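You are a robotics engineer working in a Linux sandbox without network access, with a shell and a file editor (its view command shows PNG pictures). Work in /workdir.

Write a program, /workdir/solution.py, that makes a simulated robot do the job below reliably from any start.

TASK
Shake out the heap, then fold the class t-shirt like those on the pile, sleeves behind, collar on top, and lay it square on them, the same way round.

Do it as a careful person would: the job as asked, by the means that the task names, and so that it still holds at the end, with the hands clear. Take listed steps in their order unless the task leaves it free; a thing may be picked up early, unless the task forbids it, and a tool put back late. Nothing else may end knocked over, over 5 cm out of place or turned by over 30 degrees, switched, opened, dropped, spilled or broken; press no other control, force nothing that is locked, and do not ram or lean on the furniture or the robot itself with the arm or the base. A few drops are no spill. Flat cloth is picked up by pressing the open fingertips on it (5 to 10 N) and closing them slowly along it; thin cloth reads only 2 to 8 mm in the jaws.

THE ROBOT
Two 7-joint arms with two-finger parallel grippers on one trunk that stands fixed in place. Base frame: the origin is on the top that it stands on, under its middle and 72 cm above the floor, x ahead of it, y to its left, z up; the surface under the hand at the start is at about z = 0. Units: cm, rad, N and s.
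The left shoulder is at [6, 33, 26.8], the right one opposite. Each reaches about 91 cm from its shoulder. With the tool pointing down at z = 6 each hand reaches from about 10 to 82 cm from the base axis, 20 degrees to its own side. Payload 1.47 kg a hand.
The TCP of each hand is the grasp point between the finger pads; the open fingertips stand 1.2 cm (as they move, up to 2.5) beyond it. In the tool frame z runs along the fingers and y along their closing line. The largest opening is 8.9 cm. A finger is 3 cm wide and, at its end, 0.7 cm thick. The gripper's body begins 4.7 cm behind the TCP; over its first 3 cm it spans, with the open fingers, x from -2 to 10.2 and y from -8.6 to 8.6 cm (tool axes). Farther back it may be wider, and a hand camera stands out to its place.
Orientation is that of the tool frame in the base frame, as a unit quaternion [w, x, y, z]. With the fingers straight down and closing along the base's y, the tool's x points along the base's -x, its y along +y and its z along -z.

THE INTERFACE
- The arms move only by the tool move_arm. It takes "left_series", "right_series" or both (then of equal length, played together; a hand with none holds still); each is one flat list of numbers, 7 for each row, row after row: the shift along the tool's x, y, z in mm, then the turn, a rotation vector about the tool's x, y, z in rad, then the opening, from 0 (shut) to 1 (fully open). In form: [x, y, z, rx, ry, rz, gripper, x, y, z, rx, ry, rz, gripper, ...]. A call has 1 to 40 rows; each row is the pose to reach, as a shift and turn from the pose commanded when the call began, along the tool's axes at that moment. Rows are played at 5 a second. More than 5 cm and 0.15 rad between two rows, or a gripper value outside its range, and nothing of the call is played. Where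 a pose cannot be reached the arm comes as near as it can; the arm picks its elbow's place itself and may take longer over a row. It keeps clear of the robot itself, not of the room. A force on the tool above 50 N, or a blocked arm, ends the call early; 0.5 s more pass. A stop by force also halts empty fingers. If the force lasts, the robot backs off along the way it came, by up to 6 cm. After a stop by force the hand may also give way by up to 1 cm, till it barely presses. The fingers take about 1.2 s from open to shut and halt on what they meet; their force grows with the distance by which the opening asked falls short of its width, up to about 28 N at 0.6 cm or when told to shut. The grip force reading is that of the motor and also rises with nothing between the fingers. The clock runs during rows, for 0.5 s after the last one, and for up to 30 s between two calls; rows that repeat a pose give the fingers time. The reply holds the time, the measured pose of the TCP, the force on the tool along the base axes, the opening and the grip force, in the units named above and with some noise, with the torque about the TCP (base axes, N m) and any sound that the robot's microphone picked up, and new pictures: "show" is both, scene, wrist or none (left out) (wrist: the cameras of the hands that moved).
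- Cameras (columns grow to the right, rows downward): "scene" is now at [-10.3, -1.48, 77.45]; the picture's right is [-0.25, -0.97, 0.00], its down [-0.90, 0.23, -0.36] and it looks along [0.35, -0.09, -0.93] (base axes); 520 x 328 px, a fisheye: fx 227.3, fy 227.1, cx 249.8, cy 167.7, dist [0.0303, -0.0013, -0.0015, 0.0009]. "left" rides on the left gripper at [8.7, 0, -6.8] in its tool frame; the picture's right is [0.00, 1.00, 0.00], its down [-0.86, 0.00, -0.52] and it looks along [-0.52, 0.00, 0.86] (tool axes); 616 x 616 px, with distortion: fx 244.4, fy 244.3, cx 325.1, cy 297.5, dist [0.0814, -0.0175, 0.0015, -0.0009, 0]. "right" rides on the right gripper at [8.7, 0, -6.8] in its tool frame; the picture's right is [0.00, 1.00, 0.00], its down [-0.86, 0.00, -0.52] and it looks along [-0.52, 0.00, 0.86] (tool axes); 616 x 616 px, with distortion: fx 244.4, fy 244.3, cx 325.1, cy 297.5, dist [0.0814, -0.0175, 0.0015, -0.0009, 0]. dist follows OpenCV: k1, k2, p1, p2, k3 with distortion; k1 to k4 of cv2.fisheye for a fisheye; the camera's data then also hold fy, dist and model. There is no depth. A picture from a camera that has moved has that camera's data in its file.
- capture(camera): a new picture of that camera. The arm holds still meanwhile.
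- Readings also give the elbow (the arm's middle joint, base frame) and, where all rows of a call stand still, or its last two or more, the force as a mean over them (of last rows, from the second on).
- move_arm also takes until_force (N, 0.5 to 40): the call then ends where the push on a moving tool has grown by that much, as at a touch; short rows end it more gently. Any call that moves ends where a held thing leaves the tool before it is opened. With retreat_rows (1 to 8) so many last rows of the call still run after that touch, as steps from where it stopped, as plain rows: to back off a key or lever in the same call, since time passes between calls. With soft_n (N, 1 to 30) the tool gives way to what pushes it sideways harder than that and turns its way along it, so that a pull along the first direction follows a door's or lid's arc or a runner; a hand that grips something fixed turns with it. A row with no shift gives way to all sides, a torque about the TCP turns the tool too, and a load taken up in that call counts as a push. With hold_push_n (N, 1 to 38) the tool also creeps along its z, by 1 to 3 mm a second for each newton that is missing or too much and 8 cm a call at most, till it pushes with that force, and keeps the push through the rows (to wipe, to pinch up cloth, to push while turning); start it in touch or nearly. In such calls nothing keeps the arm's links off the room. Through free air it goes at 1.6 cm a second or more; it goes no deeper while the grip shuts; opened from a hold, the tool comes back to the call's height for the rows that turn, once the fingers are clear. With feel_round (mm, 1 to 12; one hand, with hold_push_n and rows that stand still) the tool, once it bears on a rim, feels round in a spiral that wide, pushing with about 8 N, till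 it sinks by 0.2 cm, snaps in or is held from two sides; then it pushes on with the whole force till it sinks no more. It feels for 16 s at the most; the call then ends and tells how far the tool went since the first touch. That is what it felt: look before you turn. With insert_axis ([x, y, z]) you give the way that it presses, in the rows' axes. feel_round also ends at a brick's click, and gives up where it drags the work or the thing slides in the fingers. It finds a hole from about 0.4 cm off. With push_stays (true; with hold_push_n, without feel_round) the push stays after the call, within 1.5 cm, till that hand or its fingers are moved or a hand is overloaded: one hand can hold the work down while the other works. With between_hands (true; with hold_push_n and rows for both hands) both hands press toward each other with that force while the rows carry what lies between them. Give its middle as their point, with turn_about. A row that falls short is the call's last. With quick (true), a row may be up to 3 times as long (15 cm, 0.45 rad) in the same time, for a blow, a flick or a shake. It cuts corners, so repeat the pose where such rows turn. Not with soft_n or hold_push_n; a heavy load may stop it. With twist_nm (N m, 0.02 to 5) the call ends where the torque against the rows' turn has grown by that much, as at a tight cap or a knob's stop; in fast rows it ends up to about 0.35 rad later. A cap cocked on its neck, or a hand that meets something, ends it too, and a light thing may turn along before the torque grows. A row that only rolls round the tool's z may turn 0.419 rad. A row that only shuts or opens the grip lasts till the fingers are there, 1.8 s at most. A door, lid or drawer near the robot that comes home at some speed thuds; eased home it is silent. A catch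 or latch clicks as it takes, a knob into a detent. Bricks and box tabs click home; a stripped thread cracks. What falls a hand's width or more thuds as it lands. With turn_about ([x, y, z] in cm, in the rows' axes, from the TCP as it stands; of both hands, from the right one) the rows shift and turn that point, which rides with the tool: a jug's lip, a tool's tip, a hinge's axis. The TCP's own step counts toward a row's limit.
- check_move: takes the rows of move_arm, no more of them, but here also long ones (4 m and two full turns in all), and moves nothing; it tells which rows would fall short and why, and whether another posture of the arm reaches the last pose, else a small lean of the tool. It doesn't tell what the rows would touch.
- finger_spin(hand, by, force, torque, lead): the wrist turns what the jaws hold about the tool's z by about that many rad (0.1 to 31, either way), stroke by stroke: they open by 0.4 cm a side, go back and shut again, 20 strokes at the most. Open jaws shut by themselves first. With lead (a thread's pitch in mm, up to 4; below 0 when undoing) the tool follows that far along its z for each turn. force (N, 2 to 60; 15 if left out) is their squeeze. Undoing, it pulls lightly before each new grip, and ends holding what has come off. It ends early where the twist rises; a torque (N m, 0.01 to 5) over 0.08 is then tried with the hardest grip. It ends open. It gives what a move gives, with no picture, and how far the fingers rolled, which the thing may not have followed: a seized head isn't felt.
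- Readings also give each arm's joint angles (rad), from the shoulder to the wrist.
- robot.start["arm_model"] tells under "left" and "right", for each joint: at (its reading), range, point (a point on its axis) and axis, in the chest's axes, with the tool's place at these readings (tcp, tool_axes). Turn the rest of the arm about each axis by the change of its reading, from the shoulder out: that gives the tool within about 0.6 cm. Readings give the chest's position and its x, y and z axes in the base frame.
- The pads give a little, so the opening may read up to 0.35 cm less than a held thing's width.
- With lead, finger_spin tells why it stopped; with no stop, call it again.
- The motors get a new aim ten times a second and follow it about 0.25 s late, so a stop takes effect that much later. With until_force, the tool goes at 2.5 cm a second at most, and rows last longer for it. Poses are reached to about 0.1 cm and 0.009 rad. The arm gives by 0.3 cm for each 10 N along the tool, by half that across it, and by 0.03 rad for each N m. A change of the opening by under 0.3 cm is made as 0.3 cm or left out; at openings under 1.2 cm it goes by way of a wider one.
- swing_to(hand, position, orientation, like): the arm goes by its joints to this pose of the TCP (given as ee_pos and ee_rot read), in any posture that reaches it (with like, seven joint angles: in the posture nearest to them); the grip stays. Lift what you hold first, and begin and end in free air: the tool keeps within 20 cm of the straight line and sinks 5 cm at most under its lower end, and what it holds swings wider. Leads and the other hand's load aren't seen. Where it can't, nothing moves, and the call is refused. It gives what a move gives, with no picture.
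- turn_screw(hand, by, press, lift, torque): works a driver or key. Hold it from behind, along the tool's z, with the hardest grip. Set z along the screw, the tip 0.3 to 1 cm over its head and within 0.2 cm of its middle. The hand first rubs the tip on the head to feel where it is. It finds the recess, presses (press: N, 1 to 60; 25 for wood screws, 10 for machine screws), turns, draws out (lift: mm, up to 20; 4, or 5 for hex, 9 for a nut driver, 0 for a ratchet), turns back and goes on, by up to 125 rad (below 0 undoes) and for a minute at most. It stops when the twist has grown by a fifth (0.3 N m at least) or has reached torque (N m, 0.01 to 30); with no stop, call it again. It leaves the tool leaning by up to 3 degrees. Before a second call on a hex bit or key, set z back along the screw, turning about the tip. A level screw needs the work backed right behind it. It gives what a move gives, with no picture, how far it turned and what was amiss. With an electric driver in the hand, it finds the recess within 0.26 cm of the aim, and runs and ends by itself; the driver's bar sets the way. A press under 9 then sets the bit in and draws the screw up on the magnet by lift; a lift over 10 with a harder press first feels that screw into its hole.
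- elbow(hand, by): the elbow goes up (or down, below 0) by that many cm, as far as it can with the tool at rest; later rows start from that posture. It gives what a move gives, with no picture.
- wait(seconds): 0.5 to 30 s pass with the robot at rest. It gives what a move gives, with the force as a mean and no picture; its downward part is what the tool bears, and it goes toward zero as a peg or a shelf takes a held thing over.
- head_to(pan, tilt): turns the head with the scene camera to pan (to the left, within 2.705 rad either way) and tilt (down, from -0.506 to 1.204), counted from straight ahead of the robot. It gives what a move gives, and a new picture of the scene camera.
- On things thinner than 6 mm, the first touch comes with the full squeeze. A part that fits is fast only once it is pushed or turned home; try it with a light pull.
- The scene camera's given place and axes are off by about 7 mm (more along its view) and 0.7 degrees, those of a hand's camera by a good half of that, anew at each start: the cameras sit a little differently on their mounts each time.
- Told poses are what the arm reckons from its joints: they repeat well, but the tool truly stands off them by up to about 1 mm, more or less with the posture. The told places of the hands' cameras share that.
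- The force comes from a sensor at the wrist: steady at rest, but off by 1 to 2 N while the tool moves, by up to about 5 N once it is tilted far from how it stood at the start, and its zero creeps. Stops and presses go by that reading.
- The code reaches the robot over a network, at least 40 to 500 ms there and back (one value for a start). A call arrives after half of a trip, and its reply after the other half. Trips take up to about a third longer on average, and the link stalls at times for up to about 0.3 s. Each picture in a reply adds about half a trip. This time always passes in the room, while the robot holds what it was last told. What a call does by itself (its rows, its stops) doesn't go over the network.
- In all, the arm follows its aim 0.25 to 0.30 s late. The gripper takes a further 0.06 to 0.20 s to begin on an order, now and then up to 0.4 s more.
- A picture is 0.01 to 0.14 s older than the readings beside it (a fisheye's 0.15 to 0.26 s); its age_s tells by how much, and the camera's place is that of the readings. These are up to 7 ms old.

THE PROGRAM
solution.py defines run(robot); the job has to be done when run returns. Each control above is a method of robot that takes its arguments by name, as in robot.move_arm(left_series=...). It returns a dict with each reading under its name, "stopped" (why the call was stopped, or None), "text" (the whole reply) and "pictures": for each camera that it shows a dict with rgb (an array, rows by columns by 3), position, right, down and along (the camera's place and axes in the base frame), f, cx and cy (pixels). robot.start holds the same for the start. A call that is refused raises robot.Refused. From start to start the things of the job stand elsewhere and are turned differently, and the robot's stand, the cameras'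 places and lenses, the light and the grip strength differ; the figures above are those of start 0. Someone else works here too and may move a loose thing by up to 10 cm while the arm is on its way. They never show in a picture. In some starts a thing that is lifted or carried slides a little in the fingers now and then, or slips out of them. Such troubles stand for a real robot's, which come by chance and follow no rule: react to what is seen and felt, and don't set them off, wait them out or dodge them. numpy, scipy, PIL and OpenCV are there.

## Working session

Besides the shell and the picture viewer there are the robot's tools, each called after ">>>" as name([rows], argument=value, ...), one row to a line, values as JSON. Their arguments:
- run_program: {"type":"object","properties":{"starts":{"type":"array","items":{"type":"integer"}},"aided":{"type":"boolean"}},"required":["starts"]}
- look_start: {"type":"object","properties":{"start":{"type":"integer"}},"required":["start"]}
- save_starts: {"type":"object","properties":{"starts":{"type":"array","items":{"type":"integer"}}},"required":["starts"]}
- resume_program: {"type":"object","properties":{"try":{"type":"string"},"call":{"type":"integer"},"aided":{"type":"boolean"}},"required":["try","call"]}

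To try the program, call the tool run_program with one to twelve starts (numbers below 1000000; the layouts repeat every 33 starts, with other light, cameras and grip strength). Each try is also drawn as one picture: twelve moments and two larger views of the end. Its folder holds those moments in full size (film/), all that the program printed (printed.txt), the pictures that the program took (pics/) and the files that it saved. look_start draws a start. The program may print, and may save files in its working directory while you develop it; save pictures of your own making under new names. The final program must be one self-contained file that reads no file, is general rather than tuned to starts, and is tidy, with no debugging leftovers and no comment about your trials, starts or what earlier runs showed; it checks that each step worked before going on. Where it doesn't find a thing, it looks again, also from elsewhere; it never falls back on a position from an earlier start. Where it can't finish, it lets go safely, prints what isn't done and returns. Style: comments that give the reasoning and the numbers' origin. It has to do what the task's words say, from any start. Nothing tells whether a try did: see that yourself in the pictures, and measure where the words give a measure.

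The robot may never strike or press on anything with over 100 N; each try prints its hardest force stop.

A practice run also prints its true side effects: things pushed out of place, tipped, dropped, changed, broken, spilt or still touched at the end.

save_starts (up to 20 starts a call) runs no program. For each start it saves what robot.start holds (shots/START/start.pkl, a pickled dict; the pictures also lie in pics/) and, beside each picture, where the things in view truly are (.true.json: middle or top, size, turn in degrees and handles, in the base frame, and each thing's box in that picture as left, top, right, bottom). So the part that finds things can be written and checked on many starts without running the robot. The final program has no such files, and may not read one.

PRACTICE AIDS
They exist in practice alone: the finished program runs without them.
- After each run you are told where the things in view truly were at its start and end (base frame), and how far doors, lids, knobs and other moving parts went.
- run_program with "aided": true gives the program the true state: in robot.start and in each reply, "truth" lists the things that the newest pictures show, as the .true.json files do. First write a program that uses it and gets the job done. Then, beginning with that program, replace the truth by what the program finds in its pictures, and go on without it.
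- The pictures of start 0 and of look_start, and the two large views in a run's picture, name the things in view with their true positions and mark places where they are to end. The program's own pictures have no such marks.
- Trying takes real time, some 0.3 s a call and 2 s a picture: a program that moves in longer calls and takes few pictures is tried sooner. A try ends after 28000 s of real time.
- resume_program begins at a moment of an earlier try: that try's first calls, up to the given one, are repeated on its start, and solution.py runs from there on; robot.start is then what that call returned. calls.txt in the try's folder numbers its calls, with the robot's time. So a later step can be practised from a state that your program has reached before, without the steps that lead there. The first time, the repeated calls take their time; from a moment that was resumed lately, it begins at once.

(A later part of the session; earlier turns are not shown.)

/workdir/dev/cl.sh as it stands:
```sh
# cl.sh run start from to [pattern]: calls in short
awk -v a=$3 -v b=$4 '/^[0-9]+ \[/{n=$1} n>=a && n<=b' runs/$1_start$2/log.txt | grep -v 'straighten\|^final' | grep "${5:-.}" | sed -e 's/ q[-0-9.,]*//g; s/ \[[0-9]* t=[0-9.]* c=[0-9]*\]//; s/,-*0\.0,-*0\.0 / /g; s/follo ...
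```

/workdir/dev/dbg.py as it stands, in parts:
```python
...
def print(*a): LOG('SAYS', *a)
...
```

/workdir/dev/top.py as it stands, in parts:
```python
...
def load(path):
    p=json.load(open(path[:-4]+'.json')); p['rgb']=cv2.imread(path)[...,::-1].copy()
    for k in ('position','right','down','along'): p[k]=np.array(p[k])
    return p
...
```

View /workdir/v/a.jpg

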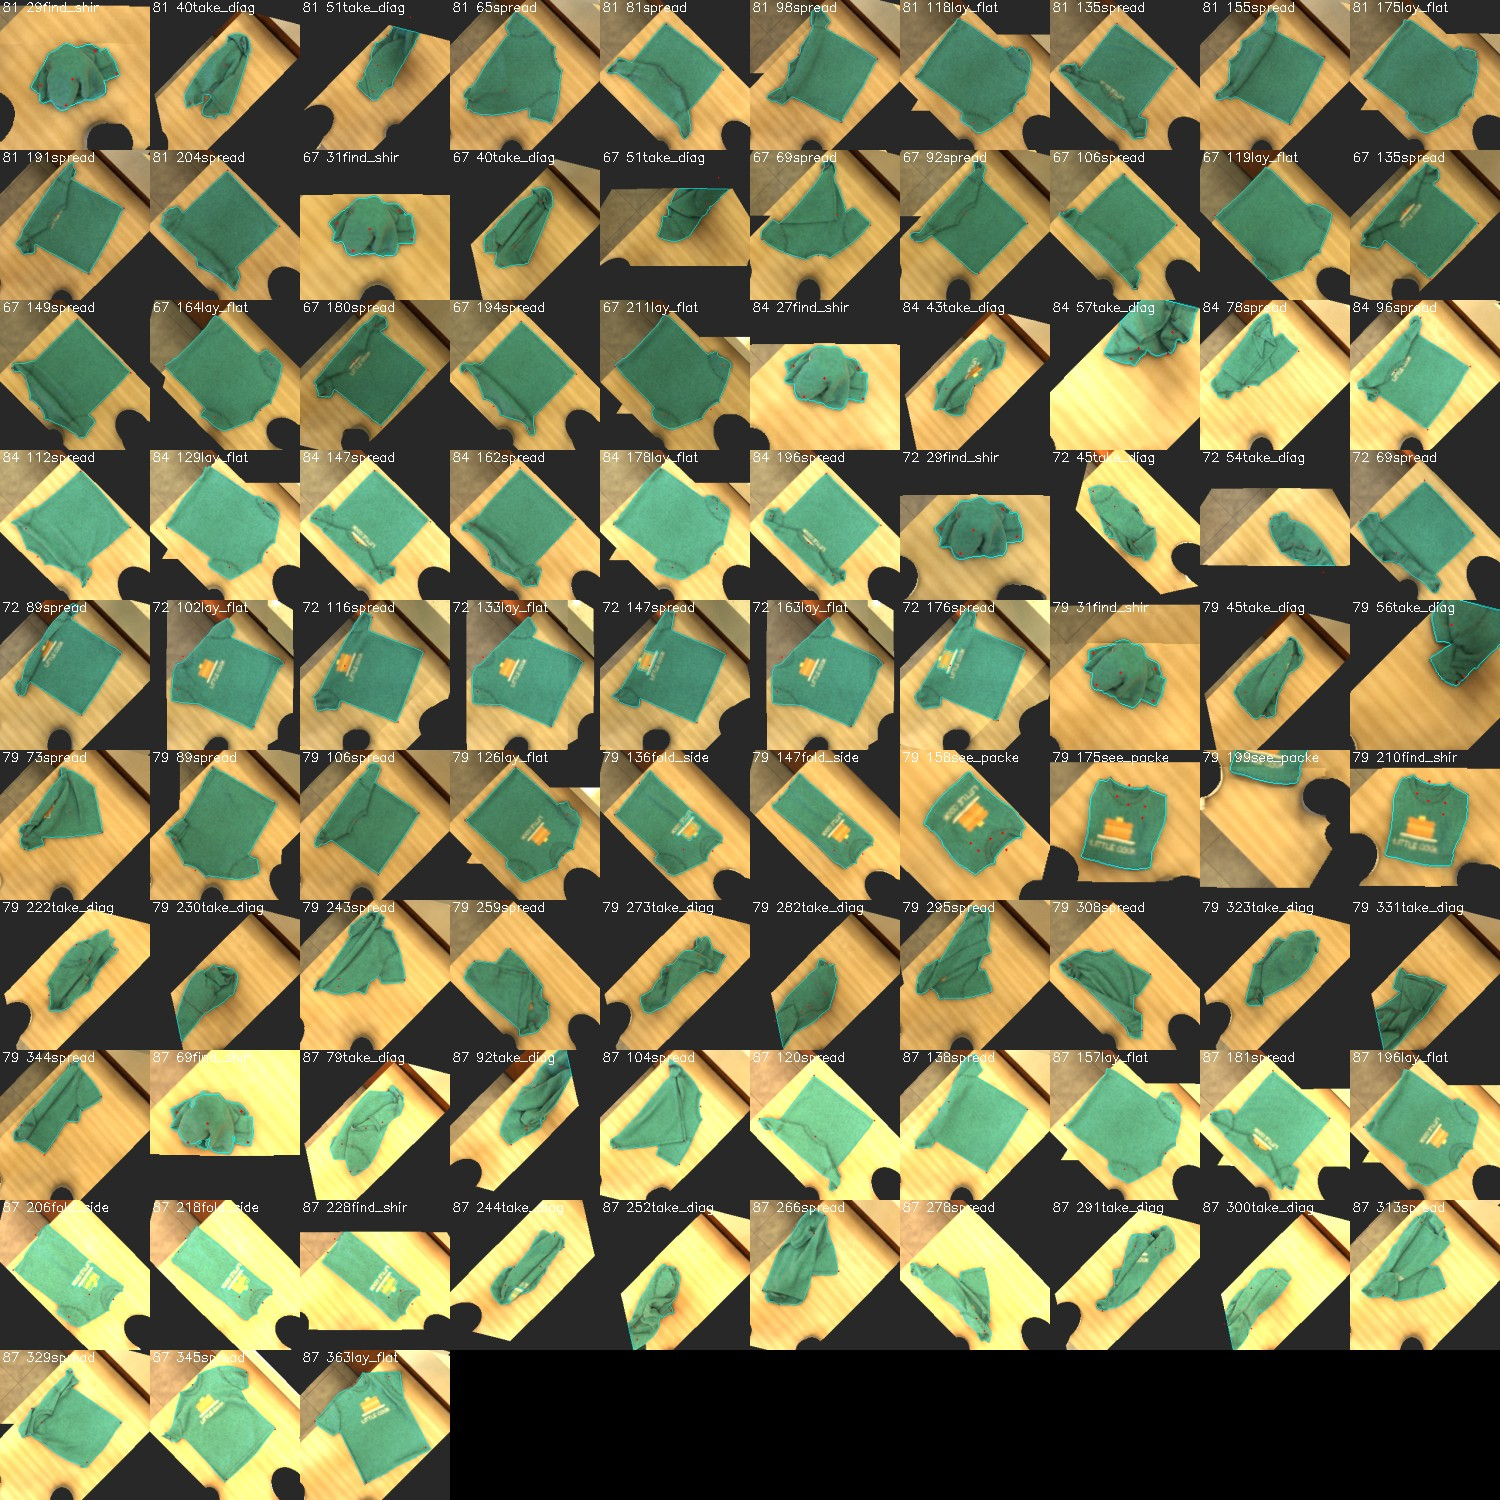

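```bash
cd /workdir; grep -h '^bf' runs/024_start72/log.txt; echo; W=230 bash dev/cl.sh 024 76 14 30; echo; awk '/^[0-9]+ \[/{n=$1} n>=174 && n<=200' runs/024_start79/log.txt | grep -v truth | sed -e 's/ R .* q[-0-9.,]*//; s/\[[0-9]* //; s/ c=[0-9]*\]//' | cut -c1-250
```

```text
bf 1: -0.5 -1: -2.8
bf 1: -0.2 -1: 0.5

14 tr L -27.0,-4.2,25.9,-1.6 w2.96 Rp  
17 tr L -36.1,-4.2,25.9,-1.6 w2.96 Rp  
21 tr L -29.6,-0.2,26.0,-1.6 w2.96 Rp  
23 tr L -38.6,-0.1,26.0,-1.6 w2.96 Rp  
25 tr L -26.0,-2.8,16.3,-1.6 w0.0 Rp  left hand out of reach, approached as far as the arm can: row 5 (row 5: the arm would meet the robot's body; short by 3.9 cm and 0.0 rad)
26 tr L -26.0,-2.7,16.4,-1.6 w0.0 Rp  left hand out of reach, approached as far as the arm can: row 2 (row 2: the arm would meet the robot's body; short by 3.8 cm and 0.0 rad)
SAYS Not done: a hand falls short of where it is sent.
27 tr Lp Rp  

174 t=399.8 follow<travel L 29.6,37.8,43.0,0.2,0.0,-0.0 w2.87 F0 q-0.2,-0.7,-0.0,1.9,-0.0,1.9,0.0  
   packet 20,12 167 LW 22.6,19.3 w 18.6,18.1,19.5,20.5,19.7 out 0.3,0.7 fill 0.95 pr 1.7,-1.5 rough 6
   room push l 1 0.3 lean0 0.00
176 t=404.0 follow<travel L 25.1,20.0,21.7,-0.1,-0.0,0.0 w5.49 F-0 q0.1,-1.0,0.4,2.7,0.3,1.4,0.2  
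177 t=405.3 straighten<follow L 25.1,20.0,21.8,-0.1,-0.0,0.0 w5.49 F0 q0.4,-0.9,0.2,2.7,0.1,1.4,0.4  
178 t=407.9 follow<travel L 16.7,13.0,9.0,-0.2,0.0,0.0 w7.07 F-0 q0.7,-0.8,0.5,3.0,0.5,1.0,0.5  
179 t=409.2 straighten<follow L 16.6,13.0,9.0,-0.2,0.0,-0.0 w7.07 F-0 q0.9,-0.8,0.2,3.0,0.2,0.9,0.7  
180 t=410.4 straighten<follow L 16.6,13.0,9.0,-0.2,0.0,-0.0 w7.07 F0 q0.9,-0.8,0.2,3.0,0.2,0.9,0.7  
181 t=411.7 follow<travel L 16.6,13.1,0.9,-0.2,0.0,-0.0 w7.07 F0 q0.9,-0.4,0.2,3.1,0.2,0.5,0.7  
182 t=413.4 slide<push L 16.6,13.0,0.3,-0.2,-0.0,-0.0 w7.07 F2 q0.9,-0.4,0.3,3.1,0.2,0.4,0.7  
183 t=414.8 slide<push L 13.0,13.7,0.2,-0.2,0.0,0.0 w7.07 F3 q1.0,-0.5,0.4,3.2,0.4,0.5,0.8  left hand out of reach, approached as far as the arm can: row 3 (row 3: the arm would meet the robot's body; short by 1.9 cm and 0.0 rad)
184 t=415.9 slide<push L 13.0,13.7,0.2,-0.2,0.0,0.0 w7.07 F3 q1.0,-0.5,0.4,3.2,0.4,0.5,0.8  left hand out of reach, approached as far as the arm can: row 2 (row 2: the arm would meet the robot's body; short by 1.9 cm and 0.017 rad)
185 t=416.8 slide<push L 13.0,13.7,0.2,-0.2,0.0,0.0 w7.07 F3 q1.0,-0.5,0.4,3.2,0.4,0.5,0.8  left hand out of reach, approached as far as the arm can: row 1 (row 1: the arm would meet the robot's body; short by 1.8 cm and 0.017 rad)
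186 t=417.8 slide<push L 13.0,13.7,0.2,-0.2,0.0,0.0 w7.07 F3 q1.0,-0.5,0.4,3.2,0.4,0.5,0.8  left hand out of reach, approached as far as the arm can: row 1 (row 1: the arm would meet the robot's body; short by 1.8 cm and 0.017 rad)
187 t=418.7 slide<push L 13.0,13.7,0.2,-0.2,0.0,0.0 w7.07 F3 q1.0,-0.5,0.4,3.2,0.4,0.5,0.8  left hand out of reach, approached as far as the arm can: row 1 (row 1: the arm would meet the robot's body; short by 2.0 cm and 0.035 rad)
188 t=419.6 slide<push L 13.0,13.7,0.2,-0.2,0.0,0.0 w7.07 F2 q1.0,-0.5,0.4,3.2,0.4,0.5,0.8  left hand out of reach, approached as far as the arm can: row 1 (row 1: the arm would meet the robot's body; short by 2.0 cm and 0.035 rad)
189 t=421.1 let_go<slide L 12.9,13.8,8.1,-0.2,0.0,0.0 w7.03 F0 q0.9,-0.9,0.4,3.1,0.3,1.0,0.8  
190 t=422.3 straighten<follow L 12.9,13.7,8.2,-0.2,0.0,0.0 w7.07 F0 q1.0,-0.9,0.3,3.1,0.3,1.0,0.8  
191 t=424.1 follow<travel L -3.5,14.1,18.3,-0.1,0.0,-0.0 w4.3 F0 q1.3,-1.2,0.6,2.8,0.5,1.5,1.4  
192 t=425.5 straighten<follow L -3.6,14.1,18.3,-0.1,-0.0,0.0 w4.3 F0 q1.9,-1.0,0.2,2.8,0.1,1.3,1.8  
193 t=426.8 follow<travel L -10.6,19.1,23.0,0.0,0.0,-0.0 w3.01 F0 q1.9,-1.0,0.3,2.7,0.3,1.5,2.1  
195 t=428.6 straighten<follow L -10.6,19.2,23.0,0.0,0.0,0.0 w3.01 F0 q2.2,-1.0,0.1,2.7,0.1,1.4,2.3  
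196 t=430.1 follow<travel L -0.4,15.3,22.9,0.0,-0.0,-0.0 w3.01 F0 q2.1,-1.1,-0.1,2.7,-0.1,1.5,2.1  
198 t=432.3 follow<travel L 9.8,11.1,23.1,-0.0,0.0,0.0 w3.01 F0 q2.0,-1.0,-0.4,2.6,-0.3,1.5,1.8  
   packet 16,13 -179 LW 24.3,20.8 w 18.7,19.5,20.3,20.0,19.8 out 0.8,0.9 fill 0.83 pr 2.0,-1.8 rough 5
   room push l 1 -3.0 lean0 0.00
SAYS At 432 s: there is no room to push the packet along.
200 t=434.7 straighten<follow L 9.8,11.1,23.1,-0.0,0.0,0.0 w3.01 F0 q1.8,-1.0,-0.2,2.7,-0.2,1.4,1.6  
```

```bash
cd /workdir; for s in 66 73; do grep -B4 'SAYS At' runs/024_start$s/log.txt | grep -v truth | sed -e 's/\[[0-9]* //; s/ c=[0-9]*\]//' | cut -c1-330 | head -12; done; tail -12 runs/024_start76/log.txt | cut -c1-400
```

```text
   diag
   room spreading_ways lr 13 -1.8 lean0 0.24
47 t=118.3 lay_down<spread L -12.0,4.4,39.6,-4.8,-0.3,-0.2 w0.27 F0 q2.2,-0.8,-0.1,2.2,0.1,1.3,-2.7 R -43.8,-6.4,40.0,1.9,-0.1,0.1 w0.32 F-1 q2.7,0.3,-0.1,1.1,-0.0,1.6,0.7  left hand out of reach, approached as far as the arm can: row 12 (row 12: the arm would meet the robot's body; short by 0.7 cm and 0.017 rad)
48 t=119.1 lay_down<spread L -12.0,4.5,39.7,-4.8,-0.3,-0.3 w0.27 F-0 q2.2,-0.8,-0.1,2.2,0.1,1.3,-2.7 R -43.9,-6.4,40.0,1.9,-0.1,0.1 w0.32 F-0 q2.7,0.3,-0.1,1.1,-0.0,1.6,0.7  left hand out of reach, approached as far as the arm can: row 1 (row 1: the arm would meet the robot's body; short by 0.5 cm and 0.017 rad)
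SAYS At 119 s: a hand falls short of where it is sent.
--
   diag
   room spreading_ways lr 9 -1.6 lean0 0.28
84 t=211.7 lay_down<spread L -11.6,3.2,40.1,-0.4,0.0,-0.4 w0.27 F0 q2.0,-0.7,0.2,2.2,-0.2,1.3,1.8 R -43.2,-6.5,40.0,2.1,-0.1,0.1 w0.23 F-1 q2.8,0.2,-0.1,1.2,0.0,1.6,0.5  left hand out of reach, approached as far as the arm can: row 13 (row 13: the arm would meet the robot's body; short by 2.1 cm and 0.105 rad)
85 t=212.6 lay_down<spread L -11.6,3.3,40.0,-0.4,0.0,-0.4 w0.27 F0 q2.0,-0.7,0.2,2.2,-0.1,1.3,1.8 R -43.1,-6.6,40.0,2.1,-0.1,0.1 w0.23 F0 q2.8,0.2,-0.1,1.2,-0.0,1.6,0.5  left hand out of reach, approached as far as the arm can: row 2 (row 2: the arm would meet the robot's body; short by 2.1 cm and 0.105 rad)
SAYS At 213 s: a hand falls short of where it is sent.
--
   room spreading_ways lr 1 -1.4 lean0 0.33
56 t=138.0 lay_down<spread L -12.5,3.9,39.0,-4.4,0.1,-0.3 w0.24 F0 q1.9,-0.6,0.3,2.1,-0.1,1.5,-2.3 R -41.5,-3.3,40.0,1.8,-0.1,0.1 w0.24 F-1 q2.5,0.3,0.2,1.1,-0.1,1.6,0.8  left hand out of reach, approached as far as the arm can: row 15 (row 15: the arm would meet the robot's body; short by 1.8 cm and 0.105 rad)
57 t=139.1 straighten<lay_down L -12.5,3.9,39.0,-4.4,0.1,-0.3 w0.24 F-0 q2.1,-0.6,0.1,2.1,-0.2,1.5,-2.2 R -41.5,-3.3,40.0,1.8,-0.1,0.1 w0.24 F-0 q2.5,0.3,0.2,1.1,-0.1,1.6,0.8  
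58 t=140.0 lay_down<spread L -12.5,3.9,39.0,-4.4,0.1,-0.3 w0.24 F-0 q2.1,-0.6,0.1,2.1,-0.2,1.5,-2.2 R -41.4,-3.4,40.0,1.8,-0.1,0.1 w0.24 F-0 q2.5,0.3,0.2,1.1,-0.1,1.6,0.8  left hand out of reach, approached as far as the arm can: row 1 (row 1: the arm would meet the robot's body; short by 1.9 cm and 0.105 rad)
SAYS At 140 s: a hand falls short of where it is sent.
--
   diag
   room spreading_ways lr 5 -1.5 lean0 0.30
93 t=235.3 lay_down<spread L -11.9,3.2,39.5,-0.8,-0.2,-0.4 w0.24 F0 q2.4,-0.8,-0.2,2.3,-0.2,1.2,1.5 R -41.8,-5.0,40.1,1.7,-0.1,0.1 w0.36 F-0 q2.4,0.3,0.2,1.2,-0.1,1.6,0.9  left hand out of reach, approached as far as the arm can: row 12 (row 12: the arm would meet the robot's body; short by 0.9 cm and 0.017 rad)
94 t=236.1 lay_down<spread L -12.0,3.2,39.5,-0.8,-0.2,-0.4 w0.24 F0 q2.4,-0.8,-0.2,2.3,-0.2,1.2,1.5 R -41.7,-4.8,40.0,1.7,-0.1,0.1 w0.36 F-0 q2.4,0.3,0.2,1.2,-0.1,1.6,0.9  left hand out of reach, approached as far as the arm can: row 1 (row 1: the arm would meet the robot's body; short by 0.8 cm and 0.035 rad)
SAYS At 236 s: a hand falls short of where it is sent.
--
13 [33 t=23.3 c=3] straighten<follow L -0.5,13.1,29.0,-1.0,-0.0,0.0 w2.96 F-0 q1.8,-1.0,0.0,2.5,0.0,1.6,0.8 R 29.5,-37.8,43.0,-0.2,-0.0,-0.0 w2.96 F0 q-0.0,-0.7,-0.1,1.9,-0.1,1.9,0.1  
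14 [36 t=26.6 c=3] follow<travel L -27.0,-4.2,25.9,-1.6,0.0,-0.0 w2.96 F-0 q0.4,-0.3,1.7,1.8,0.3,1.3,0.5 R 29.5,-37.8,43.0,-0.2,-0.0,-0.0 w2.96 F0 q-0.0,-0.7,-0.1,1.9,-0.1,1.9,0.1  
16 [38 t=27.7 c=3] straighten<follow L -27.0,-4.2,25.9,-1.6,0.0,-0.0 w2.96 F-0 q0.4,-0.2,1.8,1.8,0.2,1.3,0.6 R 29.5,-37.8,43.0,-0.2,-0.0,-0.0 w2.96 F0 q-0.0,-0.7,-0.1,1.9,-0.1,1.9,0.1  
17 [40 t=29.1 c=3] follow<travel L -36.1,-4.2,25.9,-1.6,0.0,-0.0 w2.96 F0 q0.1,-0.5,2.0,1.5,0.5,1.4,0.5 R 29.5,-37.8,43.0,-0.2,-0.0,-0.0 w2.96 F0 q-0.0,-0.7,-0.1,1.9,-0.1,1.9,0.1  
19 [44 t=31.7 c=5] straighten<follow L -36.1,-4.2,25.9,-1.6,0.0,-0.0 w2.96 F0 q-0.1,-0.4,2.4,1.5,0.3,1.4,0.7 R 29.5,-37.8,43.0,-0.2,-0.0,-0.0 w2.96 F-0 q-0.0,-0.7,-0.1,1.9,-0.1,1.9,0.1  
20 [49 t=35.3 c=5] straighten<follow L -36.1,-4.1,25.9,-1.6,0.0,0.0 w2.96 F0 q2.4,0.3,0.1,1.5,-0.0,1.4,0.9 R 29.5,-37.8,43.0,-0.2,-0.0,-0.0 w2.96 F0 q-0.0,-0.7,-0.1,1.9,-0.1,1.9,0.1  
21 [52 t=36.5 c=5] follow<travel L -29.6,-0.2,26.0,-1.6,0.0,-0.0 w2.96 F-0 q2.3,0.0,0.1,1.8,-0.0,1.3,0.8 R 29.5,-37.8,43.0,-0.2,-0.0,-0.0 w2.96 F0 q-0.0,-0.7,-0.1,1.9,-0.1,1.9,0.1  
23 [55 t=37.8 c=5] follow<travel L -38.6,-0.1,26.0,-1.6,0.0,-0.0 w2.96 F0 q2.4,0.3,0.1,1.5,-0.0,1.3,1.0 R 29.5,-37.8,43.0,-0.2,-0.0,-0.0 w2.96 F0 q-0.0,-0.7,-0.1,1.9,-0.1,1.9,0.1  
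25 [62 t=40.8 c=6] follow<travel L -26.0,-2.8,16.3,-1.6,-0.0,0.0 w0.0 F0 q2.7,0.1,-0.4,2.1,0.0,1.0,0.7 R 29.5,-37.8,43.0,-0.2,-0.0,-0.0 w2.96 F0 q-0.0,-0.7,-0.1,1.9,-0.1,1.9,0.1  left hand out of reach, approached as far as the arm can: row 5 (row 5: the arm would meet the robot's body; short by 3.9 cm and 0.0 rad)
26 [66 t=42.3 c=6] follow<travel L -26.0,-2.7,16.4,-1.6,0.0,-0.0 w0.0 F0 q2.7,0.1,-0.4,2.1,0.0,1.0,0.7 R 29.5,-37.8,43.0,-0.2,-0.0,-0.0 w2.96 F0 q-0.0,-0.7,-0.1,1.9,-0.1,1.9,0.1  left hand out of reach, approached as far as the arm can: row 2 (row 2: the arm would meet the robot's body; short by 3.8 cm and 0.0 rad)
SAYS Not done: a hand falls short of where it is sent.
27 [69 t=44.9 c=6] follow<travel L -16.4,24.9,43.0,-2.8,0.0,-0.0 w3.04 F0 q2.6,-0.7,0.1,1.9,0.1,1.9,-0.1 R 29.5,-37.8,43.0,-0.2,-0.0,-0.0 w2.96 F-0 q-0.0,-0.7,-0.1,1.9,-0.1,1.9,0.1  
```

```bash
cd /workdir; ls runs | grep '^02[0-3]' | tr '\n' ' '; cat dev/e14.py | head -60; f=$(ls -d runs/023_* | head -1); sed -e 's/ R .* q[-0-9.,]*//; s/\[[0-9]* //; s/ c=[0-9]*\]//; s/left hand out of reach, approached as far as the arm can//' $f/log.txt | cut -c1-200 | tail -62
```

```text
020_start34 021_start34 022_start0 022_start1 022_start10 022_start13 022_start14 022_start15 022_start2 022_start21 022_start22 022_start3 022_start4 022_start5 023_start0 023_start11 023_start14 023_start2 023_start7 
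@guarded
def run(robot):
    j = Piler(robot); sid = ident(robot); j.survey()
    V = {0: [('none', 0, 1), ('swing', .5, 1), ('swing', -.5, 1)], 2: [('elbow', -3, 1), ('elbow', -6, 1), ('elbow', -1.5, 1)],
         7: [('swing', -.3, 1), ('swing', -.8, 1), ('swing', .8, 1)], 11: [('none', 0, -1), ('swing', .5, -1), ('swing', -.5, -1)],
         14: [('elbow', -3, -1), ('elbow', -6, -1), ('swing', .8, -1)]}[sid]
    h = 'left'; g = Frame(unit(SHOULDER[h][:2]) * 15.7, heading(left_of(SHOULDER[h][:2])))
    for kind, amount, d in V:
        LOG('VARIANT', kind, amount, d)
        try:
            way = facing(h, pose(at_height(g.place([(a * d, 0) for a in np.linspace(-15, 15, 13)]), .8), g.angle + np.pi, opening=7))
            j.travel({h: way[0] + pose(9 * UP)}); j.straighten(h)
            if kind == 'swing':
                like = np.add(upright_joints(h, j.where(h)), np.array([1, 0, -1.5, 0, -1.3, 0, 0.8]) * amount)
                j.call('swing_to', hand=h, position=j.now[h + '_ee_pos'], orientation=j.now[h + '_ee_rot'], like=like.tolist())
            if kind == 'elbow': j.call('elbow', hand=h, by=amount)
            j.go({h: way[:1]}); LOG('   elbow', j.now[h + '_elbow'])
            for k in (1, 5, 9):
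                j.go({h: way[k:k + 4]}, step=2); LOG('   elbow', j.now[h + '_elbow'])
            j.go({h: j.where(h) + pose([12 * UP])})
        except (Setback, robot.Refused) as e: LOG('FAIL', e)
1 t=3.8 survey<run L 29.5,37.8,43.0,0.2,-0.0,-0.0 w2.96 F-0 q0.1,-0.7,-0.1,1.9,-0.1,1.9,0.1  
2 t=6.2 look_round<survey L 29.6,37.8,43.0,0.2,-0.0,-0.0 w2.96 F-0 q0.1,-0.7,-0.1,1.9,-0.1,1.9,0.1  
3 t=8.7 look_round<survey L 29.6,37.8,43.0,0.2,-0.0,-0.0 w2.96 F-0 q0.1,-0.7,-0.1,1.9,-0.1,1.9,0.1  
4 t=11.3 look_round<survey L 29.6,37.8,43.0,0.2,-0.0,-0.0 w2.96 F-0 q0.1,-0.7,-0.1,1.9,-0.1,1.9,0.1  
5 t=14.1 follow<travel L 29.6,37.8,43.0,0.2,-0.0,-0.0 w2.96 F-0 q0.1,-0.7,-0.1,1.9,-0.1,1.9,0.1  
6 t=15.0 straighten<follow L 29.6,37.8,43.0,0.2,-0.0,-0.0 w2.96 F-0 q0.1,-0.7,-0.1,1.9,-0.1,1.9,0.1  
7 t=16.2 follow<travel L 29.6,37.8,43.0,0.2,-0.0,-0.0 w2.96 F-0 q0.1,-0.7,-0.1,1.9,-0.1,1.9,0.1  
9 t=17.3 straighten<follow L 29.6,37.8,43.0,0.2,-0.0,-0.0 w2.96 F-0 q0.1,-0.7,-0.1,1.9,-0.1,1.9,0.1  
10 t=18.4 follow<travel L 29.6,37.8,43.0,0.2,-0.0,-0.0 w2.96 F-0 q0.1,-0.7,-0.1,1.9,-0.1,1.9,0.1  
VARIANT none 0 1
12 t=21.1 straighten<follow L 29.6,37.8,43.0,0.2,-0.0,-0.0 w2.96 F0 q0.1,-0.7,-0.1,1.9,-0.1,1.9,0.1  
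13 t=23.2 follow<travel L 25.7,19.8,21.8,-0.0,0.0,0.0 w5.56 F0 q0.3,-0.9,0.2,2.7,0.2,1.4,0.3  
14 t=24.3 straighten<follow L 25.7,19.8,21.8,-0.0,0.0,0.0 w5.56 F0 q0.5,-0.9,0.1,2.7,0.1,1.3,0.5  
15 t=25.9 follow<travel L 17.6,12.8,9.9,-0.2,0.0,-0.0 w6.96 F0 q0.7,-0.8,0.4,3.0,0.3,1.0,0.6  
16 t=27.1 straighten<run L 17.6,12.8,9.9,-0.2,-0.0,-0.0 w6.96 F-0 q0.7,-0.8,0.3,3.0,0.3,1.0,0.6  
17 t=28.3 run<run L 17.5,12.8,0.7,-0.2,-0.0,0.0 w6.96 F-0 q0.7,-0.4,0.4,3.1,0.4,0.5,0.6  
   elbow [-0.3, 35.7, 55.81]
18 t=32.3 run<run L 8.7,14.4,0.9,-0.2,0.0,0.0 w6.96 F0 q2.1,-0.9,-1.1,3.1,-1.1,0.9,1.9  : row 8 (row 8: the arm would meet the robot's body; short by 0.9 cm and 0.0 rad)
   elbow [20.7, 49.71, 46.62]
19 t=35.0 run<run L -2.1,16.3,0.8,-0.2,0.0,-0.0 w6.96 F-0 q2.8,-1.3,-1.4,3.1,-1.3,1.3,2.6  
   elbow [33.9, 37.21, 36.29]
20 t=37.2 run<run L -12.0,18.1,0.7,-0.2,0.0,-0.0 w6.96 F0 q3.1,-0.5,-0.8,3.0,-0.7,0.5,2.7  
   elbow [16.18, 29.89, 54.62]
21 t=38.4 run<run L -11.9,18.1,12.7,-0.2,-0.0,-0.0 w6.96 F0 q2.8,-0.9,-0.3,2.9,-0.3,1.1,2.5  
VARIANT swing 0.5 1
22 t=39.4 straighten<follow L -11.9,18.1,12.7,-0.2,0.0,-0.0 w6.96 F-0 q2.6,-0.8,-0.2,2.9,-0.1,1.1,2.4  
23 t=41.1 follow<travel L 4.0,9.7,21.0,-0.2,-0.0,-0.0 w6.96 F-0 q2.4,-1.0,-0.5,2.7,-0.4,1.4,2.0  
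24 t=42.4 straighten<follow L 4.1,9.8,21.0,-0.2,0.0,-0.0 w6.96 F0 q1.9,-0.9,-0.2,2.7,-0.1,1.3,1.6  
25 t=44.4 follow<travel L 17.5,12.9,9.7,-0.2,-0.0,0.0 w6.96 F0 q1.6,-0.9,-0.6,2.9,-0.5,1.0,1.3  
26 t=45.6 straighten<run L 17.5,12.8,9.7,-0.2,-0.0,0.0 w6.96 F0 q1.3,-0.8,-0.2,3.0,-0.2,0.9,1.0  
27 t=46.9 run<run L 17.6,12.8,9.7,-0.2,-0.0,0.0 w6.96 F0 q1.7,-0.9,-0.7,2.9,-0.6,1.1,1.3  
28 t=48.0 run<run L 17.6,12.8,0.8,-0.2,-0.0,0.0 w6.96 F0 q1.7,-0.5,-0.9,3.0,-0.8,0.6,1.4  
   elbow [11.7, 43.2, 54.2]
29 t=50.9 run<run L 7.7,14.5,0.7,-0.2,0.0,-0.0 w6.96 F-0 q2.2,-1.0,-1.2,3.2,-1.2,1.0,2.0  
   elbow [23.6, 50.0, 43.69]
30 t=53.6 run<run L -2.0,16.4,0.7,-0.2,0.0,0.0 w6.96 F-0 q2.8,-1.3,-1.4,3.1,-1.4,1.3,2.6  
   elbow [33.89, 37.3, 36.31]
31 t=55.7 run<run L -12.0,18.1,0.8,-0.2,-0.0,-0.0 w6.96 F0 q3.1,-0.5,-0.8,3.0,-0.7,0.5,2.7  
   elbow [16.41, 29.8, 54.5]
32 t=56.9 run<run L -12.0,18.1,12.9,-0.2,-0.0,-0.0 w6.96 F1 q2.8,-0.9,-0.3,2.9,-0.3,1.1,2.5  
VARIANT swing -0.5 1
33 t=57.9 straighten<follow L -12.0,18.1,12.8,-0.2,-0.0,-0.0 w6.96 F0 q2.6,-0.8,-0.2,2.9,-0.2,1.1,2.4  
34 t=60.1 follow<travel L 4.1,9.8,32.0,-0.2,-0.0,-0.0 w6.96 F-0 q2.5,-1.0,-0.5,2.3,-0.4,1.7,2.0  
35 t=61.5 straighten<follow L 4.1,9.8,32.0,-0.2,-0.0,-0.0 w6.96 F0 q1.8,-0.8,-0.1,2.4,-0.1,1.6,1.6  
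36 t=63.9 follow<travel L 17.5,12.8,9.8,-0.2,-0.0,0.0 w6.96 F0 q1.6,-0.9,-0.6,2.9,-0.6,1.0,1.3  
37 t=65.0 straighten<run L 17.6,12.8,9.8,-0.2,0.0,0.0 w6.96 F-0 q1.3,-0.8,-0.3,3.0,-0.3,0.9,1.1  
38 t=66.8 run<run L 17.5,12.8,9.8,-0.2,-0.0,0.0 w6.96 F0 q0.5,-0.9,0.6,2.9,0.5,1.0,0.5  
39 t=68.5 run<run L 17.5,12.8,0.8,-0.2,-0.0,-0.0 w6.96 F-0 q0.6,-0.4,0.7,3.1,0.6,0.5,0.5  
   elbow [-3.11, 34.7, 55.08]
40 t=72.2 run<run L 10.1,14.0,0.8,-0.2,0.0,-0.0 w6.96 F0 q1.9,-0.8,-0.9,3.2,-1.0,0.7,1.7  : row 7 (row 7: the arm would meet the robot's body; short by 1.2 cm and 0.0 rad)
   elbow [15.89, 48.3, 50.3]
41 t=75.3 run<run L -2.1,16.4,0.8,-0.2,0.0,-0.0 w6.96 F-0 q2.8,-1.2,-1.3,3.1,-1.3,1.3,2.6  
   elbow [33.51, 37.41, 37.21]
42 t=77.5 run<run L -12.0,18.2,0.8,-0.2,-0.0,0.0 w6.96 F-0 q3.1,-0.5,-0.8,3.0,-0.7,0.5,2.7  
   elbow [16.28, 29.9, 54.5]
43 t=78.6 run<run L -11.9,18.2,12.8,-0.2,-0.0,0.0 w6.96 F-0 q2.8,-0.9,-0.3,2.9,-0.3,1.1,2.5  
```

```bash
cd /workdir; for s in 88 70 69; do grep -A1 'slide<push' runs/024_start$s/log.txt | grep -v truth | sed -e 's/ R .* q[-0-9.,]*//; s/\[[0-9]* //; s/ c=[0-9]*\]//; s/left hand out of reach, approached as far as the arm can//' | cut -c1-170 | sed -n 6,13p; echo; done; grep -h 'push' runs/02[01]_*/log.txt | grep '^[0-9]' | sed -e 's/ R .* q[-0-9.,]*//; s/\[[0-9]* //; s/ c=[0-9]*\]//; s/left hand out of reach, approached as far as the arm can//' | cut -c1-150 | head -40
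```

```text
--
160 t=354.1 slide<push L 16.6,12.4,0.4,-0.2,-0.0,0.0 w7.04 F1 q0.8,-0.4,0.4,3.1,0.4,0.4,0.6  
161 t=355.2 slide<push L 14.1,13.0,0.3,-0.2,0.0,0.0 w7.04 F1 q0.9,-0.4,0.5,3.1,0.4,0.5,0.7 stopped in row 3 (left hand): the arm was blocked (arm near the robot's body); 
162 t=356.4 let_go<slide L 14.0,13.0,8.2,-0.2,0.0,-0.0 w6.99 F-0 q0.9,-0.9,0.4,3.0,0.4,0.9,0.7  
--
342 t=754.9 slide<push L 32.5,3.2,0.6,0.4,0.0,-0.0 w7.04 F1 q0.3,0.2,0.5,2.5,-0.2,0.5,1.4  
343 t=756.3 slide<push L 27.1,6.5,0.3,0.2,-0.0,0.0 w7.04 F2 q0.3,0.0,0.6,2.7,-0.0,0.4,1.1  
344 t=757.7 slide<push L 21.8,9.7,0.2,0.0,0.0,0.0 w7.04 F3 q0.4,-0.2,0.6,2.9,0.3,0.4,0.8  

--
163 t=347.8 slide<push L 17.5,12.0,0.5,-0.1,0.0,-0.0 w6.99 F2 q0.8,-0.3,0.3,3.1,0.3,0.4,0.8  
164 t=349.2 slide<push L 13.4,13.0,0.4,-0.1,-0.0,-0.0 w6.99 F2 q1.0,-0.5,0.4,3.1,0.4,0.5,0.8 stopped in row 5 (left hand): the arm was blocked (arm near the robot's body)
165 t=350.4 let_go<slide L 13.5,12.9,8.4,-0.1,-0.0,-0.0 w6.96 F1 q1.0,-0.9,0.3,3.1,0.3,0.9,0.9  
--
301 t=649.8 slide<push L 29.6,37.7,43.1,0.2,-0.0,0.0 w3.0 F-0 q-0.1,-0.7,-0.1,1.9,-0.0,1.9,0.1  
302 t=652.0 slide<push L 29.6,37.7,43.1,0.2,-0.0,0.0 w3.0 F0 q-0.1,-0.7,-0.1,1.9,-0.0,1.9,0.1  
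303 t=654.2 slide<push L 29.6,37.8,43.1,0.2,-0.0,0.0 w3.0 F-0 q-0.1,-0.7,-0.1,1.9,-0.0,1.9,0.1  

--
288 t=736.9 slide<push L 16.2,12.4,0.4,-0.2,0.0,-0.0 w7.08 F1 q0.9,-0.4,0.2,3.1,0.2,0.4,0.7  
289 t=738.3 slide<push L 11.6,13.5,0.3,-0.2,-0.0,0.0 w7.08 F2 q1.0,-0.5,0.5,3.2,0.5,0.5,0.8  : row 3 (row 3: the arm would meet the robot's body; short by 0.7 cm and 0.0 
290 t=739.4 slide<push L 11.6,13.5,0.3,-0.2,-0.0,0.0 w7.08 F2 q1.0,-0.5,0.5,3.2,0.5,0.5,0.8  : row 1 (row 1: the arm would meet the robot's body; short by 0.7 cm and 0.0 
291 t=740.5 slide<push L 11.7,13.5,0.3,-0.2,-0.0,0.0 w7.08 F2 q1.0,-0.5,0.5,3.2,0.5,0.5,0.8  : row 1 (row 1: the arm would meet the robot's body; short by 1.4 cm and 0.01
292 t=741.5 slide<push L 11.7,13.5,0.3,-0.2,-0.0,0.0 w7.08 F2 q1.0,-0.5,0.5,3.2,0.5,0.5,0.8  : row 1 (row 1: the arm would meet the robot's body; short by 1.4 cm and 0.01
293 t=742.6 slide<push L 11.7,13.5,0.3,-0.2,-0.0,0.0 w7.08 F2 q1.0,-0.5,0.5,3.2,0.5,0.5,0.8  : row 1 (row 1: the arm would meet the robot's body; short by 1.8 cm and 0.03
294 t=743.6 slide<push L 11.7,13.5,0.3,-0.2,-0.0,0.0 w7.08 F2 q1.0,-0.5,0.5,3.2,0.5,0.5,0.8  : row 1 (row 1: the arm would meet the robot's body; short by 1.8 cm and 0.03
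```

```bash
cd /workdir; grep -h 'tow\|slide\|shove\|drag' runs/02[01]_*/log.txt | grep '^[0-9]' | grep -v 'follow\|straighten' | sed -e 's/ R .* q[-0-9.,]*//; s/\[[0-9]* //; s/ c=[0-9]*\]//; s/left hand out of reach, approached as far as the arm can//' | cut -c1-190 | head -24; grep -h 'tow\|slide\|push' runs/022_*/log.txt | grep '^[0-9]' | grep -v 'follow\|straighten' | sed -e 's/ R .* q[-0-9.,]*//; s/\[[0-9]* //; s/ c=[0-9]*\]//; s/left hand out of reach, approached as far as the arm can//' | cut -c1-190 | head -24; python3 - <<'P'
import pickle
d=pickle.load(open('/workdir/shots/0/start.pkl','rb'))
for j in d['arm_model']['left']['joints'] if 'joints' in d['arm_model']['left'] else d['arm_model']['left']: print(j)
P
```

```text
159 t=342.1 slide<push L 29.5,37.8,42.9,0.2,0.0,0.0 w2.88 F-0 q0.4,-0.7,-0.3,1.9,-0.2,1.9,0.3  
160 t=343.6 slide<push L 29.5,37.8,42.9,0.2,0.0,0.0 w2.88 F-0 q0.4,-0.7,-0.3,1.9,-0.2,1.9,0.3  
161 t=345.2 slide<push L 29.5,37.8,42.9,0.2,0.0,0.0 w2.88 F-0 q0.4,-0.7,-0.3,1.9,-0.2,1.9,0.3  
162 t=346.8 slide<push L 29.5,37.8,42.9,0.2,0.0,0.0 w2.88 F-0 q0.4,-0.7,-0.3,1.9,-0.2,1.9,0.3  
163 t=348.9 let_go<slide L 29.5,37.8,42.9,0.2,0.0,0.0 w2.88 F-0 q0.4,-0.7,-0.3,1.9,-0.2,1.9,0.3  
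172 t=362.8 slide<push L 17.9,11.9,0.2,-0.1,-0.0,-0.0 w7.0 F1 q0.8,-0.3,0.4,3.0,0.3,0.4,0.7  
173 t=364.7 slide<push L 12.1,13.8,-0.0,-0.2,-0.0,0.0 w7.0 F3 q1.0,-0.5,0.5,3.2,0.5,0.5,0.8  : row 6 (row 6: the arm would meet the robot's body; short by 0.8 cm and 0.017 rad)
174 t=365.6 slide<push L 12.1,13.8,-0.0,-0.2,-0.0,0.0 w7.0 F3 q1.0,-0.5,0.5,3.2,0.5,0.5,0.8  : row 1 (row 1: the arm would meet the robot's body; short by 1.9 cm and 0.035 rad)
175 t=366.6 slide<push L 12.1,13.8,-0.0,-0.2,-0.0,0.0 w7.0 F3 q1.0,-0.5,0.5,3.2,0.5,0.5,0.8  : row 1 (row 1: the arm would meet the robot's body; short by 1.8 cm and 0.0 rad)
176 t=367.9 let_go<slide L 12.3,13.9,7.8,-0.2,-0.0,0.0 w7.0 F0 q0.9,-0.9,0.4,3.1,0.4,1.0,0.8  
190 t=387.5 slide<push L 11.8,14.5,0.2,-0.3,-0.0,0.0 w7.0 F1 q1.7,-0.6,-0.8,3.2,-0.8,0.6,1.5  
192 t=390.3 slide<push L 7.8,14.2,-0.0,-0.2,-0.0,0.0 w7.0 F1 q2.0,-0.7,-1.0,3.1,-0.9,0.7,1.7  
194 t=393.4 slide<push L -0.9,15.7,-0.1,-0.2,0.0,0.0 w7.04 F3 q2.6,-0.8,-1.1,3.1,-1.1,0.8,2.4  
196 t=396.8 slide<push L -11.8,16.3,-0.2,-0.4,0.0,0.0 w7.07 F5 q3.1,-0.4,-0.9,3.0,-0.7,0.5,2.4  
198 t=399.4 let_go<slide L -11.8,16.2,7.7,-0.4,0.0,-0.0 w7.0 F-0 q2.8,-0.7,-0.5,3.0,-0.4,0.8,2.2  
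139 t=308.5 slide<push L 29.5,37.8,42.9,0.2,0.0,0.0 w3.05 F0 q0.4,-0.7,-0.3,1.9,-0.2,1.9,0.3  
140 t=310.8 slide<push L 29.5,37.8,42.9,0.2,0.0,0.0 w3.05 F-0 q0.4,-0.7,-0.3,1.9,-0.2,1.9,0.3  
141 t=313.0 slide<push L 29.5,37.8,42.9,0.2,0.0,0.0 w3.05 F-0 q0.4,-0.7,-0.3,1.9,-0.2,1.9,0.3  
142 t=315.2 slide<push L 29.5,37.8,42.9,0.2,0.0,0.0 w3.05 F-0 q0.4,-0.7,-0.3,1.9,-0.2,1.9,0.3  
144 t=317.7 let_go<slide L 29.5,37.8,42.9,0.2,0.0,0.0 w3.05 F0 q0.4,-0.7,-0.3,1.9,-0.2,1.9,0.3  
153 t=332.4 slide<push L 17.0,12.5,0.1,-0.2,0.0,0.0 w7.08 F2 q0.8,-0.3,0.5,3.1,0.4,0.4,0.7  
154 t=333.6 slide<push L 11.8,13.4,0.1,-0.2,-0.0,-0.0 w7.08 F2 q1.0,-0.5,0.4,3.2,0.5,0.5,0.8  : row 3 (row 3: the arm would meet the robot's body; short by 0.4 cm and 0.0 rad)
155 t=335.0 slide<push L 11.6,13.4,0.1,-0.2,-0.0,0.0 w6.92 F3 q1.0,-0.5,0.5,3.2,0.5,0.5,0.8  : row 1 (row 1: the arm would meet the robot's body; short by 1.0 cm and 0.017 rad)
156 t=335.8 slide<push L 11.6,13.4,0.1,-0.2,-0.0,0.0 w6.92 F3 q1.0,-0.5,0.5,3.2,0.5,0.5,0.8  : row 1 (row 1: the arm would meet the robot's body; short by 1.8 cm and 0.017 rad)
at
range
point
axis
slides
tcp
tool_axes
```

```bash
cd /workdir; tail -n 3 runs/024_start79/calls.txt | cut -c1-300; sed -n '181,186p' runs/024_start79/calls.txt | cut -c1-700; sed -n '24,27p' runs/024_start76/calls.txt | cut -c1-400
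```

```text
347 809.0 s move_arm
348 810.0 s move_arm
349 815.4 s move_arm
181 411.7 s move_arm
182 413.4 s move_arm
183 414.8 s move_arm
184 415.9 s move_arm
185 416.8 s move_arm
186 417.8 s move_arm
24 37.9 s capture
25 40.8 s move_arm
26 42.3 s move_arm
27 44.9 s move_arm
```

```bash
cd /workdir; for s in 11 14 7; do grep 'run<run\|VARIANT' runs/023_start$s/log.txt | grep -v straighten | sed -e 's/ R .* q[-0-9.,]*//; s/\[[0-9]* //; s/ c=[0-9]*\]//; s/left hand out of reach, approached as far as the arm can//; s/run<run//; s/,-*0.0,-*0.0 w[0-9.]* F-*[01]//; s/the arm would meet the robot.s body/body/' | cut -c1-120; done; sed -n '188,198p' runs/020_start34/calls.txt; sed -n '/def slide/,/def push/p' runs/020_start34/solution.py
```

```text
VARIANT none 0 -1
22 t=37.2  L -11.9,18.2,0.8,-0.2 q2.2,-0.4,0.4,3.1,0.3,0.5,2.1  
23 t=40.1  L -5.3,16.9,0.7,-0.2 q2.7,-0.7,-0.9,3.2,-0.9,0.7,2.5  : row 6 (row 6: body; short by 0.6 cm and 0.0 rad)
24 t=43.2  L 7.7,14.5,0.8,-0.2 q2.3,-1.3,-1.4,3.1,-1.4,1.3,2.1  
25 t=45.4  L 17.6,12.7,0.8,-0.2 q2.1,-1.3,-1.5,3.0,-1.4,1.4,1.8  
26 t=46.7  L 17.5,12.7,12.9,-0.2 q2.2,-1.4,-0.9,2.8,-0.9,1.6,1.7  
VARIANT swing 0.5 -1
32 t=56.1  L -12.0,18.1,9.8,-0.2 q2.9,-0.8,-0.5,3.0,-0.5,1.0,2.6  
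33 t=57.3  L -11.8,18.2,0.8,-0.2 q2.8,-0.4,-0.4,3.1,-0.4,0.5,2.5  
34 t=60.1  L -2.2,16.3,0.8,-0.2 q2.7,-1.0,-1.2,3.2,-1.2,1.0,2.5  
35 t=62.7  L 7.8,14.5,0.8,-0.2 q2.3,-1.4,-1.4,3.1,-1.4,1.4,2.1  
36 t=64.9  L 17.6,12.8,0.7,-0.2 q2.1,-1.4,-1.5,3.0,-1.4,1.4,1.8  
37 t=66.1  L 17.5,12.8,12.7,-0.2 q2.2,-1.4,-1.0,2.8,-0.9,1.6,1.7  
VARIANT swing -0.5 -1
43 t=75.3  L -12.0,18.2,9.9,-0.2 q1.9,-0.9,0.7,2.9,0.6,1.1,1.8  
44 t=76.9  L -12.0,18.2,0.8,-0.2 q2.0,-0.4,0.7,3.1,0.6,0.5,1.9  
45 t=80.4  L -4.6,16.7,0.7,-0.2 q2.7,-0.7,-1.0,3.1,-1.0,0.7,2.5  : row 7 (row 7: body; short by 1.3 cm and 0.0 rad)
46 t=83.4  L 7.8,14.6,0.8,-0.2 q2.3,-1.3,-1.4,3.1,-1.4,1.3,2.1  
47 t=85.6  L 17.5,12.8,0.8,-0.2 q2.2,-1.3,-1.5,3.0,-1.4,1.4,1.8  
48 t=86.8  L 17.5,12.8,12.8,-0.2 q2.2,-1.4,-0.9,2.8,-0.9,1.6,1.7  
VARIANT elbow -3 -1
18 t=31.2  L -11.9,18.1,9.8,-0.2 q1.9,-0.9,0.6,2.9,0.5,1.0,1.9  
19 t=32.7  L -12.0,18.2,0.9,-0.2 q2.0,-0.4,0.7,3.0,0.6,0.5,1.9  
20 t=35.3  L -5.1,16.8,0.6,-0.2 q2.6,-0.7,-0.8,3.2,-0.8,0.6,2.5  : row 6 (row 6: body; short by 0.5 cm and 0.0 rad)
21 t=38.5  L 7.7,14.6,0.8,-0.2 q2.3,-1.4,-1.4,3.1,-1.4,1.4,2.1  
22 t=40.8  L 17.6,12.8,0.8,-0.2 q2.1,-1.4,-1.5,2.9,-1.4,1.4,1.8  
23 t=42.0  L 17.5,12.7,12.9,-0.2 q2.2,-1.5,-1.0,2.8,-1.0,1.6,1.8  
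VARIANT elbow -6 -1
29 t=52.5  L -12.0,18.0,9.8,-0.2 q1.7,-1.0,0.8,2.9,0.7,1.1,1.7  
30 t=54.2  L -12.0,18.1,0.8,-0.2 q1.9,-0.4,0.7,3.0,0.6,0.5,1.9  
31 t=56.8  L -5.3,16.9,0.8,-0.2 q2.6,-0.7,-0.8,3.2,-0.8,0.7,2.5  : row 6 (row 6: body; short by 0.6 cm and 0.0 rad)
32 t=60.0  L 7.8,14.5,0.8,-0.2 q2.3,-1.4,-1.4,3.1,-1.4,1.4,2.1  
33 t=62.2  L 17.6,12.8,0.7,-0.2 q2.1,-1.4,-1.5,3.0,-1.4,1.4,1.8  
34 t=63.5  L 17.6,12.8,12.8,-0.2 q2.2,-1.4,-1.0,2.8,-1.0,1.6,1.7  
VARIANT swing 0.8 -1
40 t=72.9  L -12.1,18.2,9.9,-0.2 q2.9,-0.8,-0.5,3.0,-0.5,1.0,2.6  
41 t=74.2  L -11.8,18.2,0.8,-0.2 q2.7,-0.4,-0.4,3.1,-0.4,0.5,2.5  
42 t=76.9  L -2.2,16.3,0.8,-0.2 q2.7,-1.0,-1.2,3.1,-1.2,1.0,2.5  
43 t=79.5  L 7.8,14.6,0.8,-0.2 q2.3,-1.4,-1.4,3.1,-1.4,1.4,2.1  
44 t=81.8  L 17.7,12.8,0.9,-0.2 q2.1,-1.4,-1.5,3.0,-1.4,1.4,1.8  
45 t=83.0  L 17.6,12.8,12.9,-0.2 q2.2,-1.5,-0.9,2.8,-1.0,1.7,1.8  
VARIANT swing -0.3 1
19 t=35.0  L 17.6,12.7,9.8,-0.2 q0.7,-0.8,0.4,3.0,0.3,1.0,0.6  
20 t=36.5  L 17.4,12.8,0.8,-0.2 q0.7,-0.4,0.5,3.1,0.4,0.5,0.6  
21 t=40.6  L 8.8,14.3,0.8,-0.2 q2.1,-0.9,-1.1,3.1,-1.1,0.9,1.9  : row 8 (row 8: body; short by 1.1 cm and 0.0 rad)
22 t=43.5  L -2.1,16.2,0.8,-0.2 q2.8,-1.2,-1.3,3.1,-1.3,1.2,2.6  
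23 t=45.9  L -12.0,18.2,0.8,-0.2 q3.1,-0.5,-0.8,3.0,-0.7,0.5,2.7  
24 t=47.2  L -11.9,18.2,12.8,-0.2 q2.8,-0.9,-0.3,2.9,-0.3,1.1,2.5  
VARIANT swing -0.8 1
30 t=57.6  L 17.6,12.9,9.8,-0.2 q0.2,-1.1,0.9,2.9,0.8,1.3,0.2  
31 t=59.4  L 17.5,12.7,0.8,-0.2 q0.6,-0.4,0.7,3.1,0.6,0.5,0.5  
32 t=63.3  L 9.9,14.2,0.8,-0.2 q1.9,-0.8,-1.0,3.2,-1.0,0.8,1.8  : row 7 (row 7: body; short by 0.9 cm and 0.0 rad)
33 t=66.6  L -2.1,16.3,0.8,-0.2 q2.8,-1.2,-1.3,3.1,-1.3,1.2,2.6  
34 t=69.0  L -12.0,18.1,0.8,-0.2 q3.1,-0.5,-0.8,3.0,-0.7,0.5,2.7  
35 t=70.3  L -12.0,18.1,12.8,-0.2 q2.8,-0.9,-0.3,2.9,-0.3,1.1,2.5  
VARIANT swing 0.8 1
41 t=80.0  L 17.6,12.8,9.8,-0.2 q1.8,-1.0,-0.8,2.9,-0.7,1.2,1.5  
42 t=81.4  L 17.5,12.8,0.8,-0.2 q1.9,-0.6,-1.1,3.0,-1.0,0.7,1.5  
43 t=84.3  L 7.7,14.5,0.8,-0.2 q2.2,-1.1,-1.2,3.1,-1.2,1.1,2.0  
44 t=87.1  L -2.1,16.4,0.7,-0.2 q2.8,-1.3,-1.4,3.1,-1.4,1.3,2.6  
45 t=89.5  L -12.0,18.0,0.9,-0.2 q3.1,-0.5,-0.8,3.0,-0.7,0.5,2.7  
46 t=90.8  L -12.0,17.9,12.9,-0.2 q2.8,-0.9,-0.3,2.9,-0.3,1.1,2.5  
```

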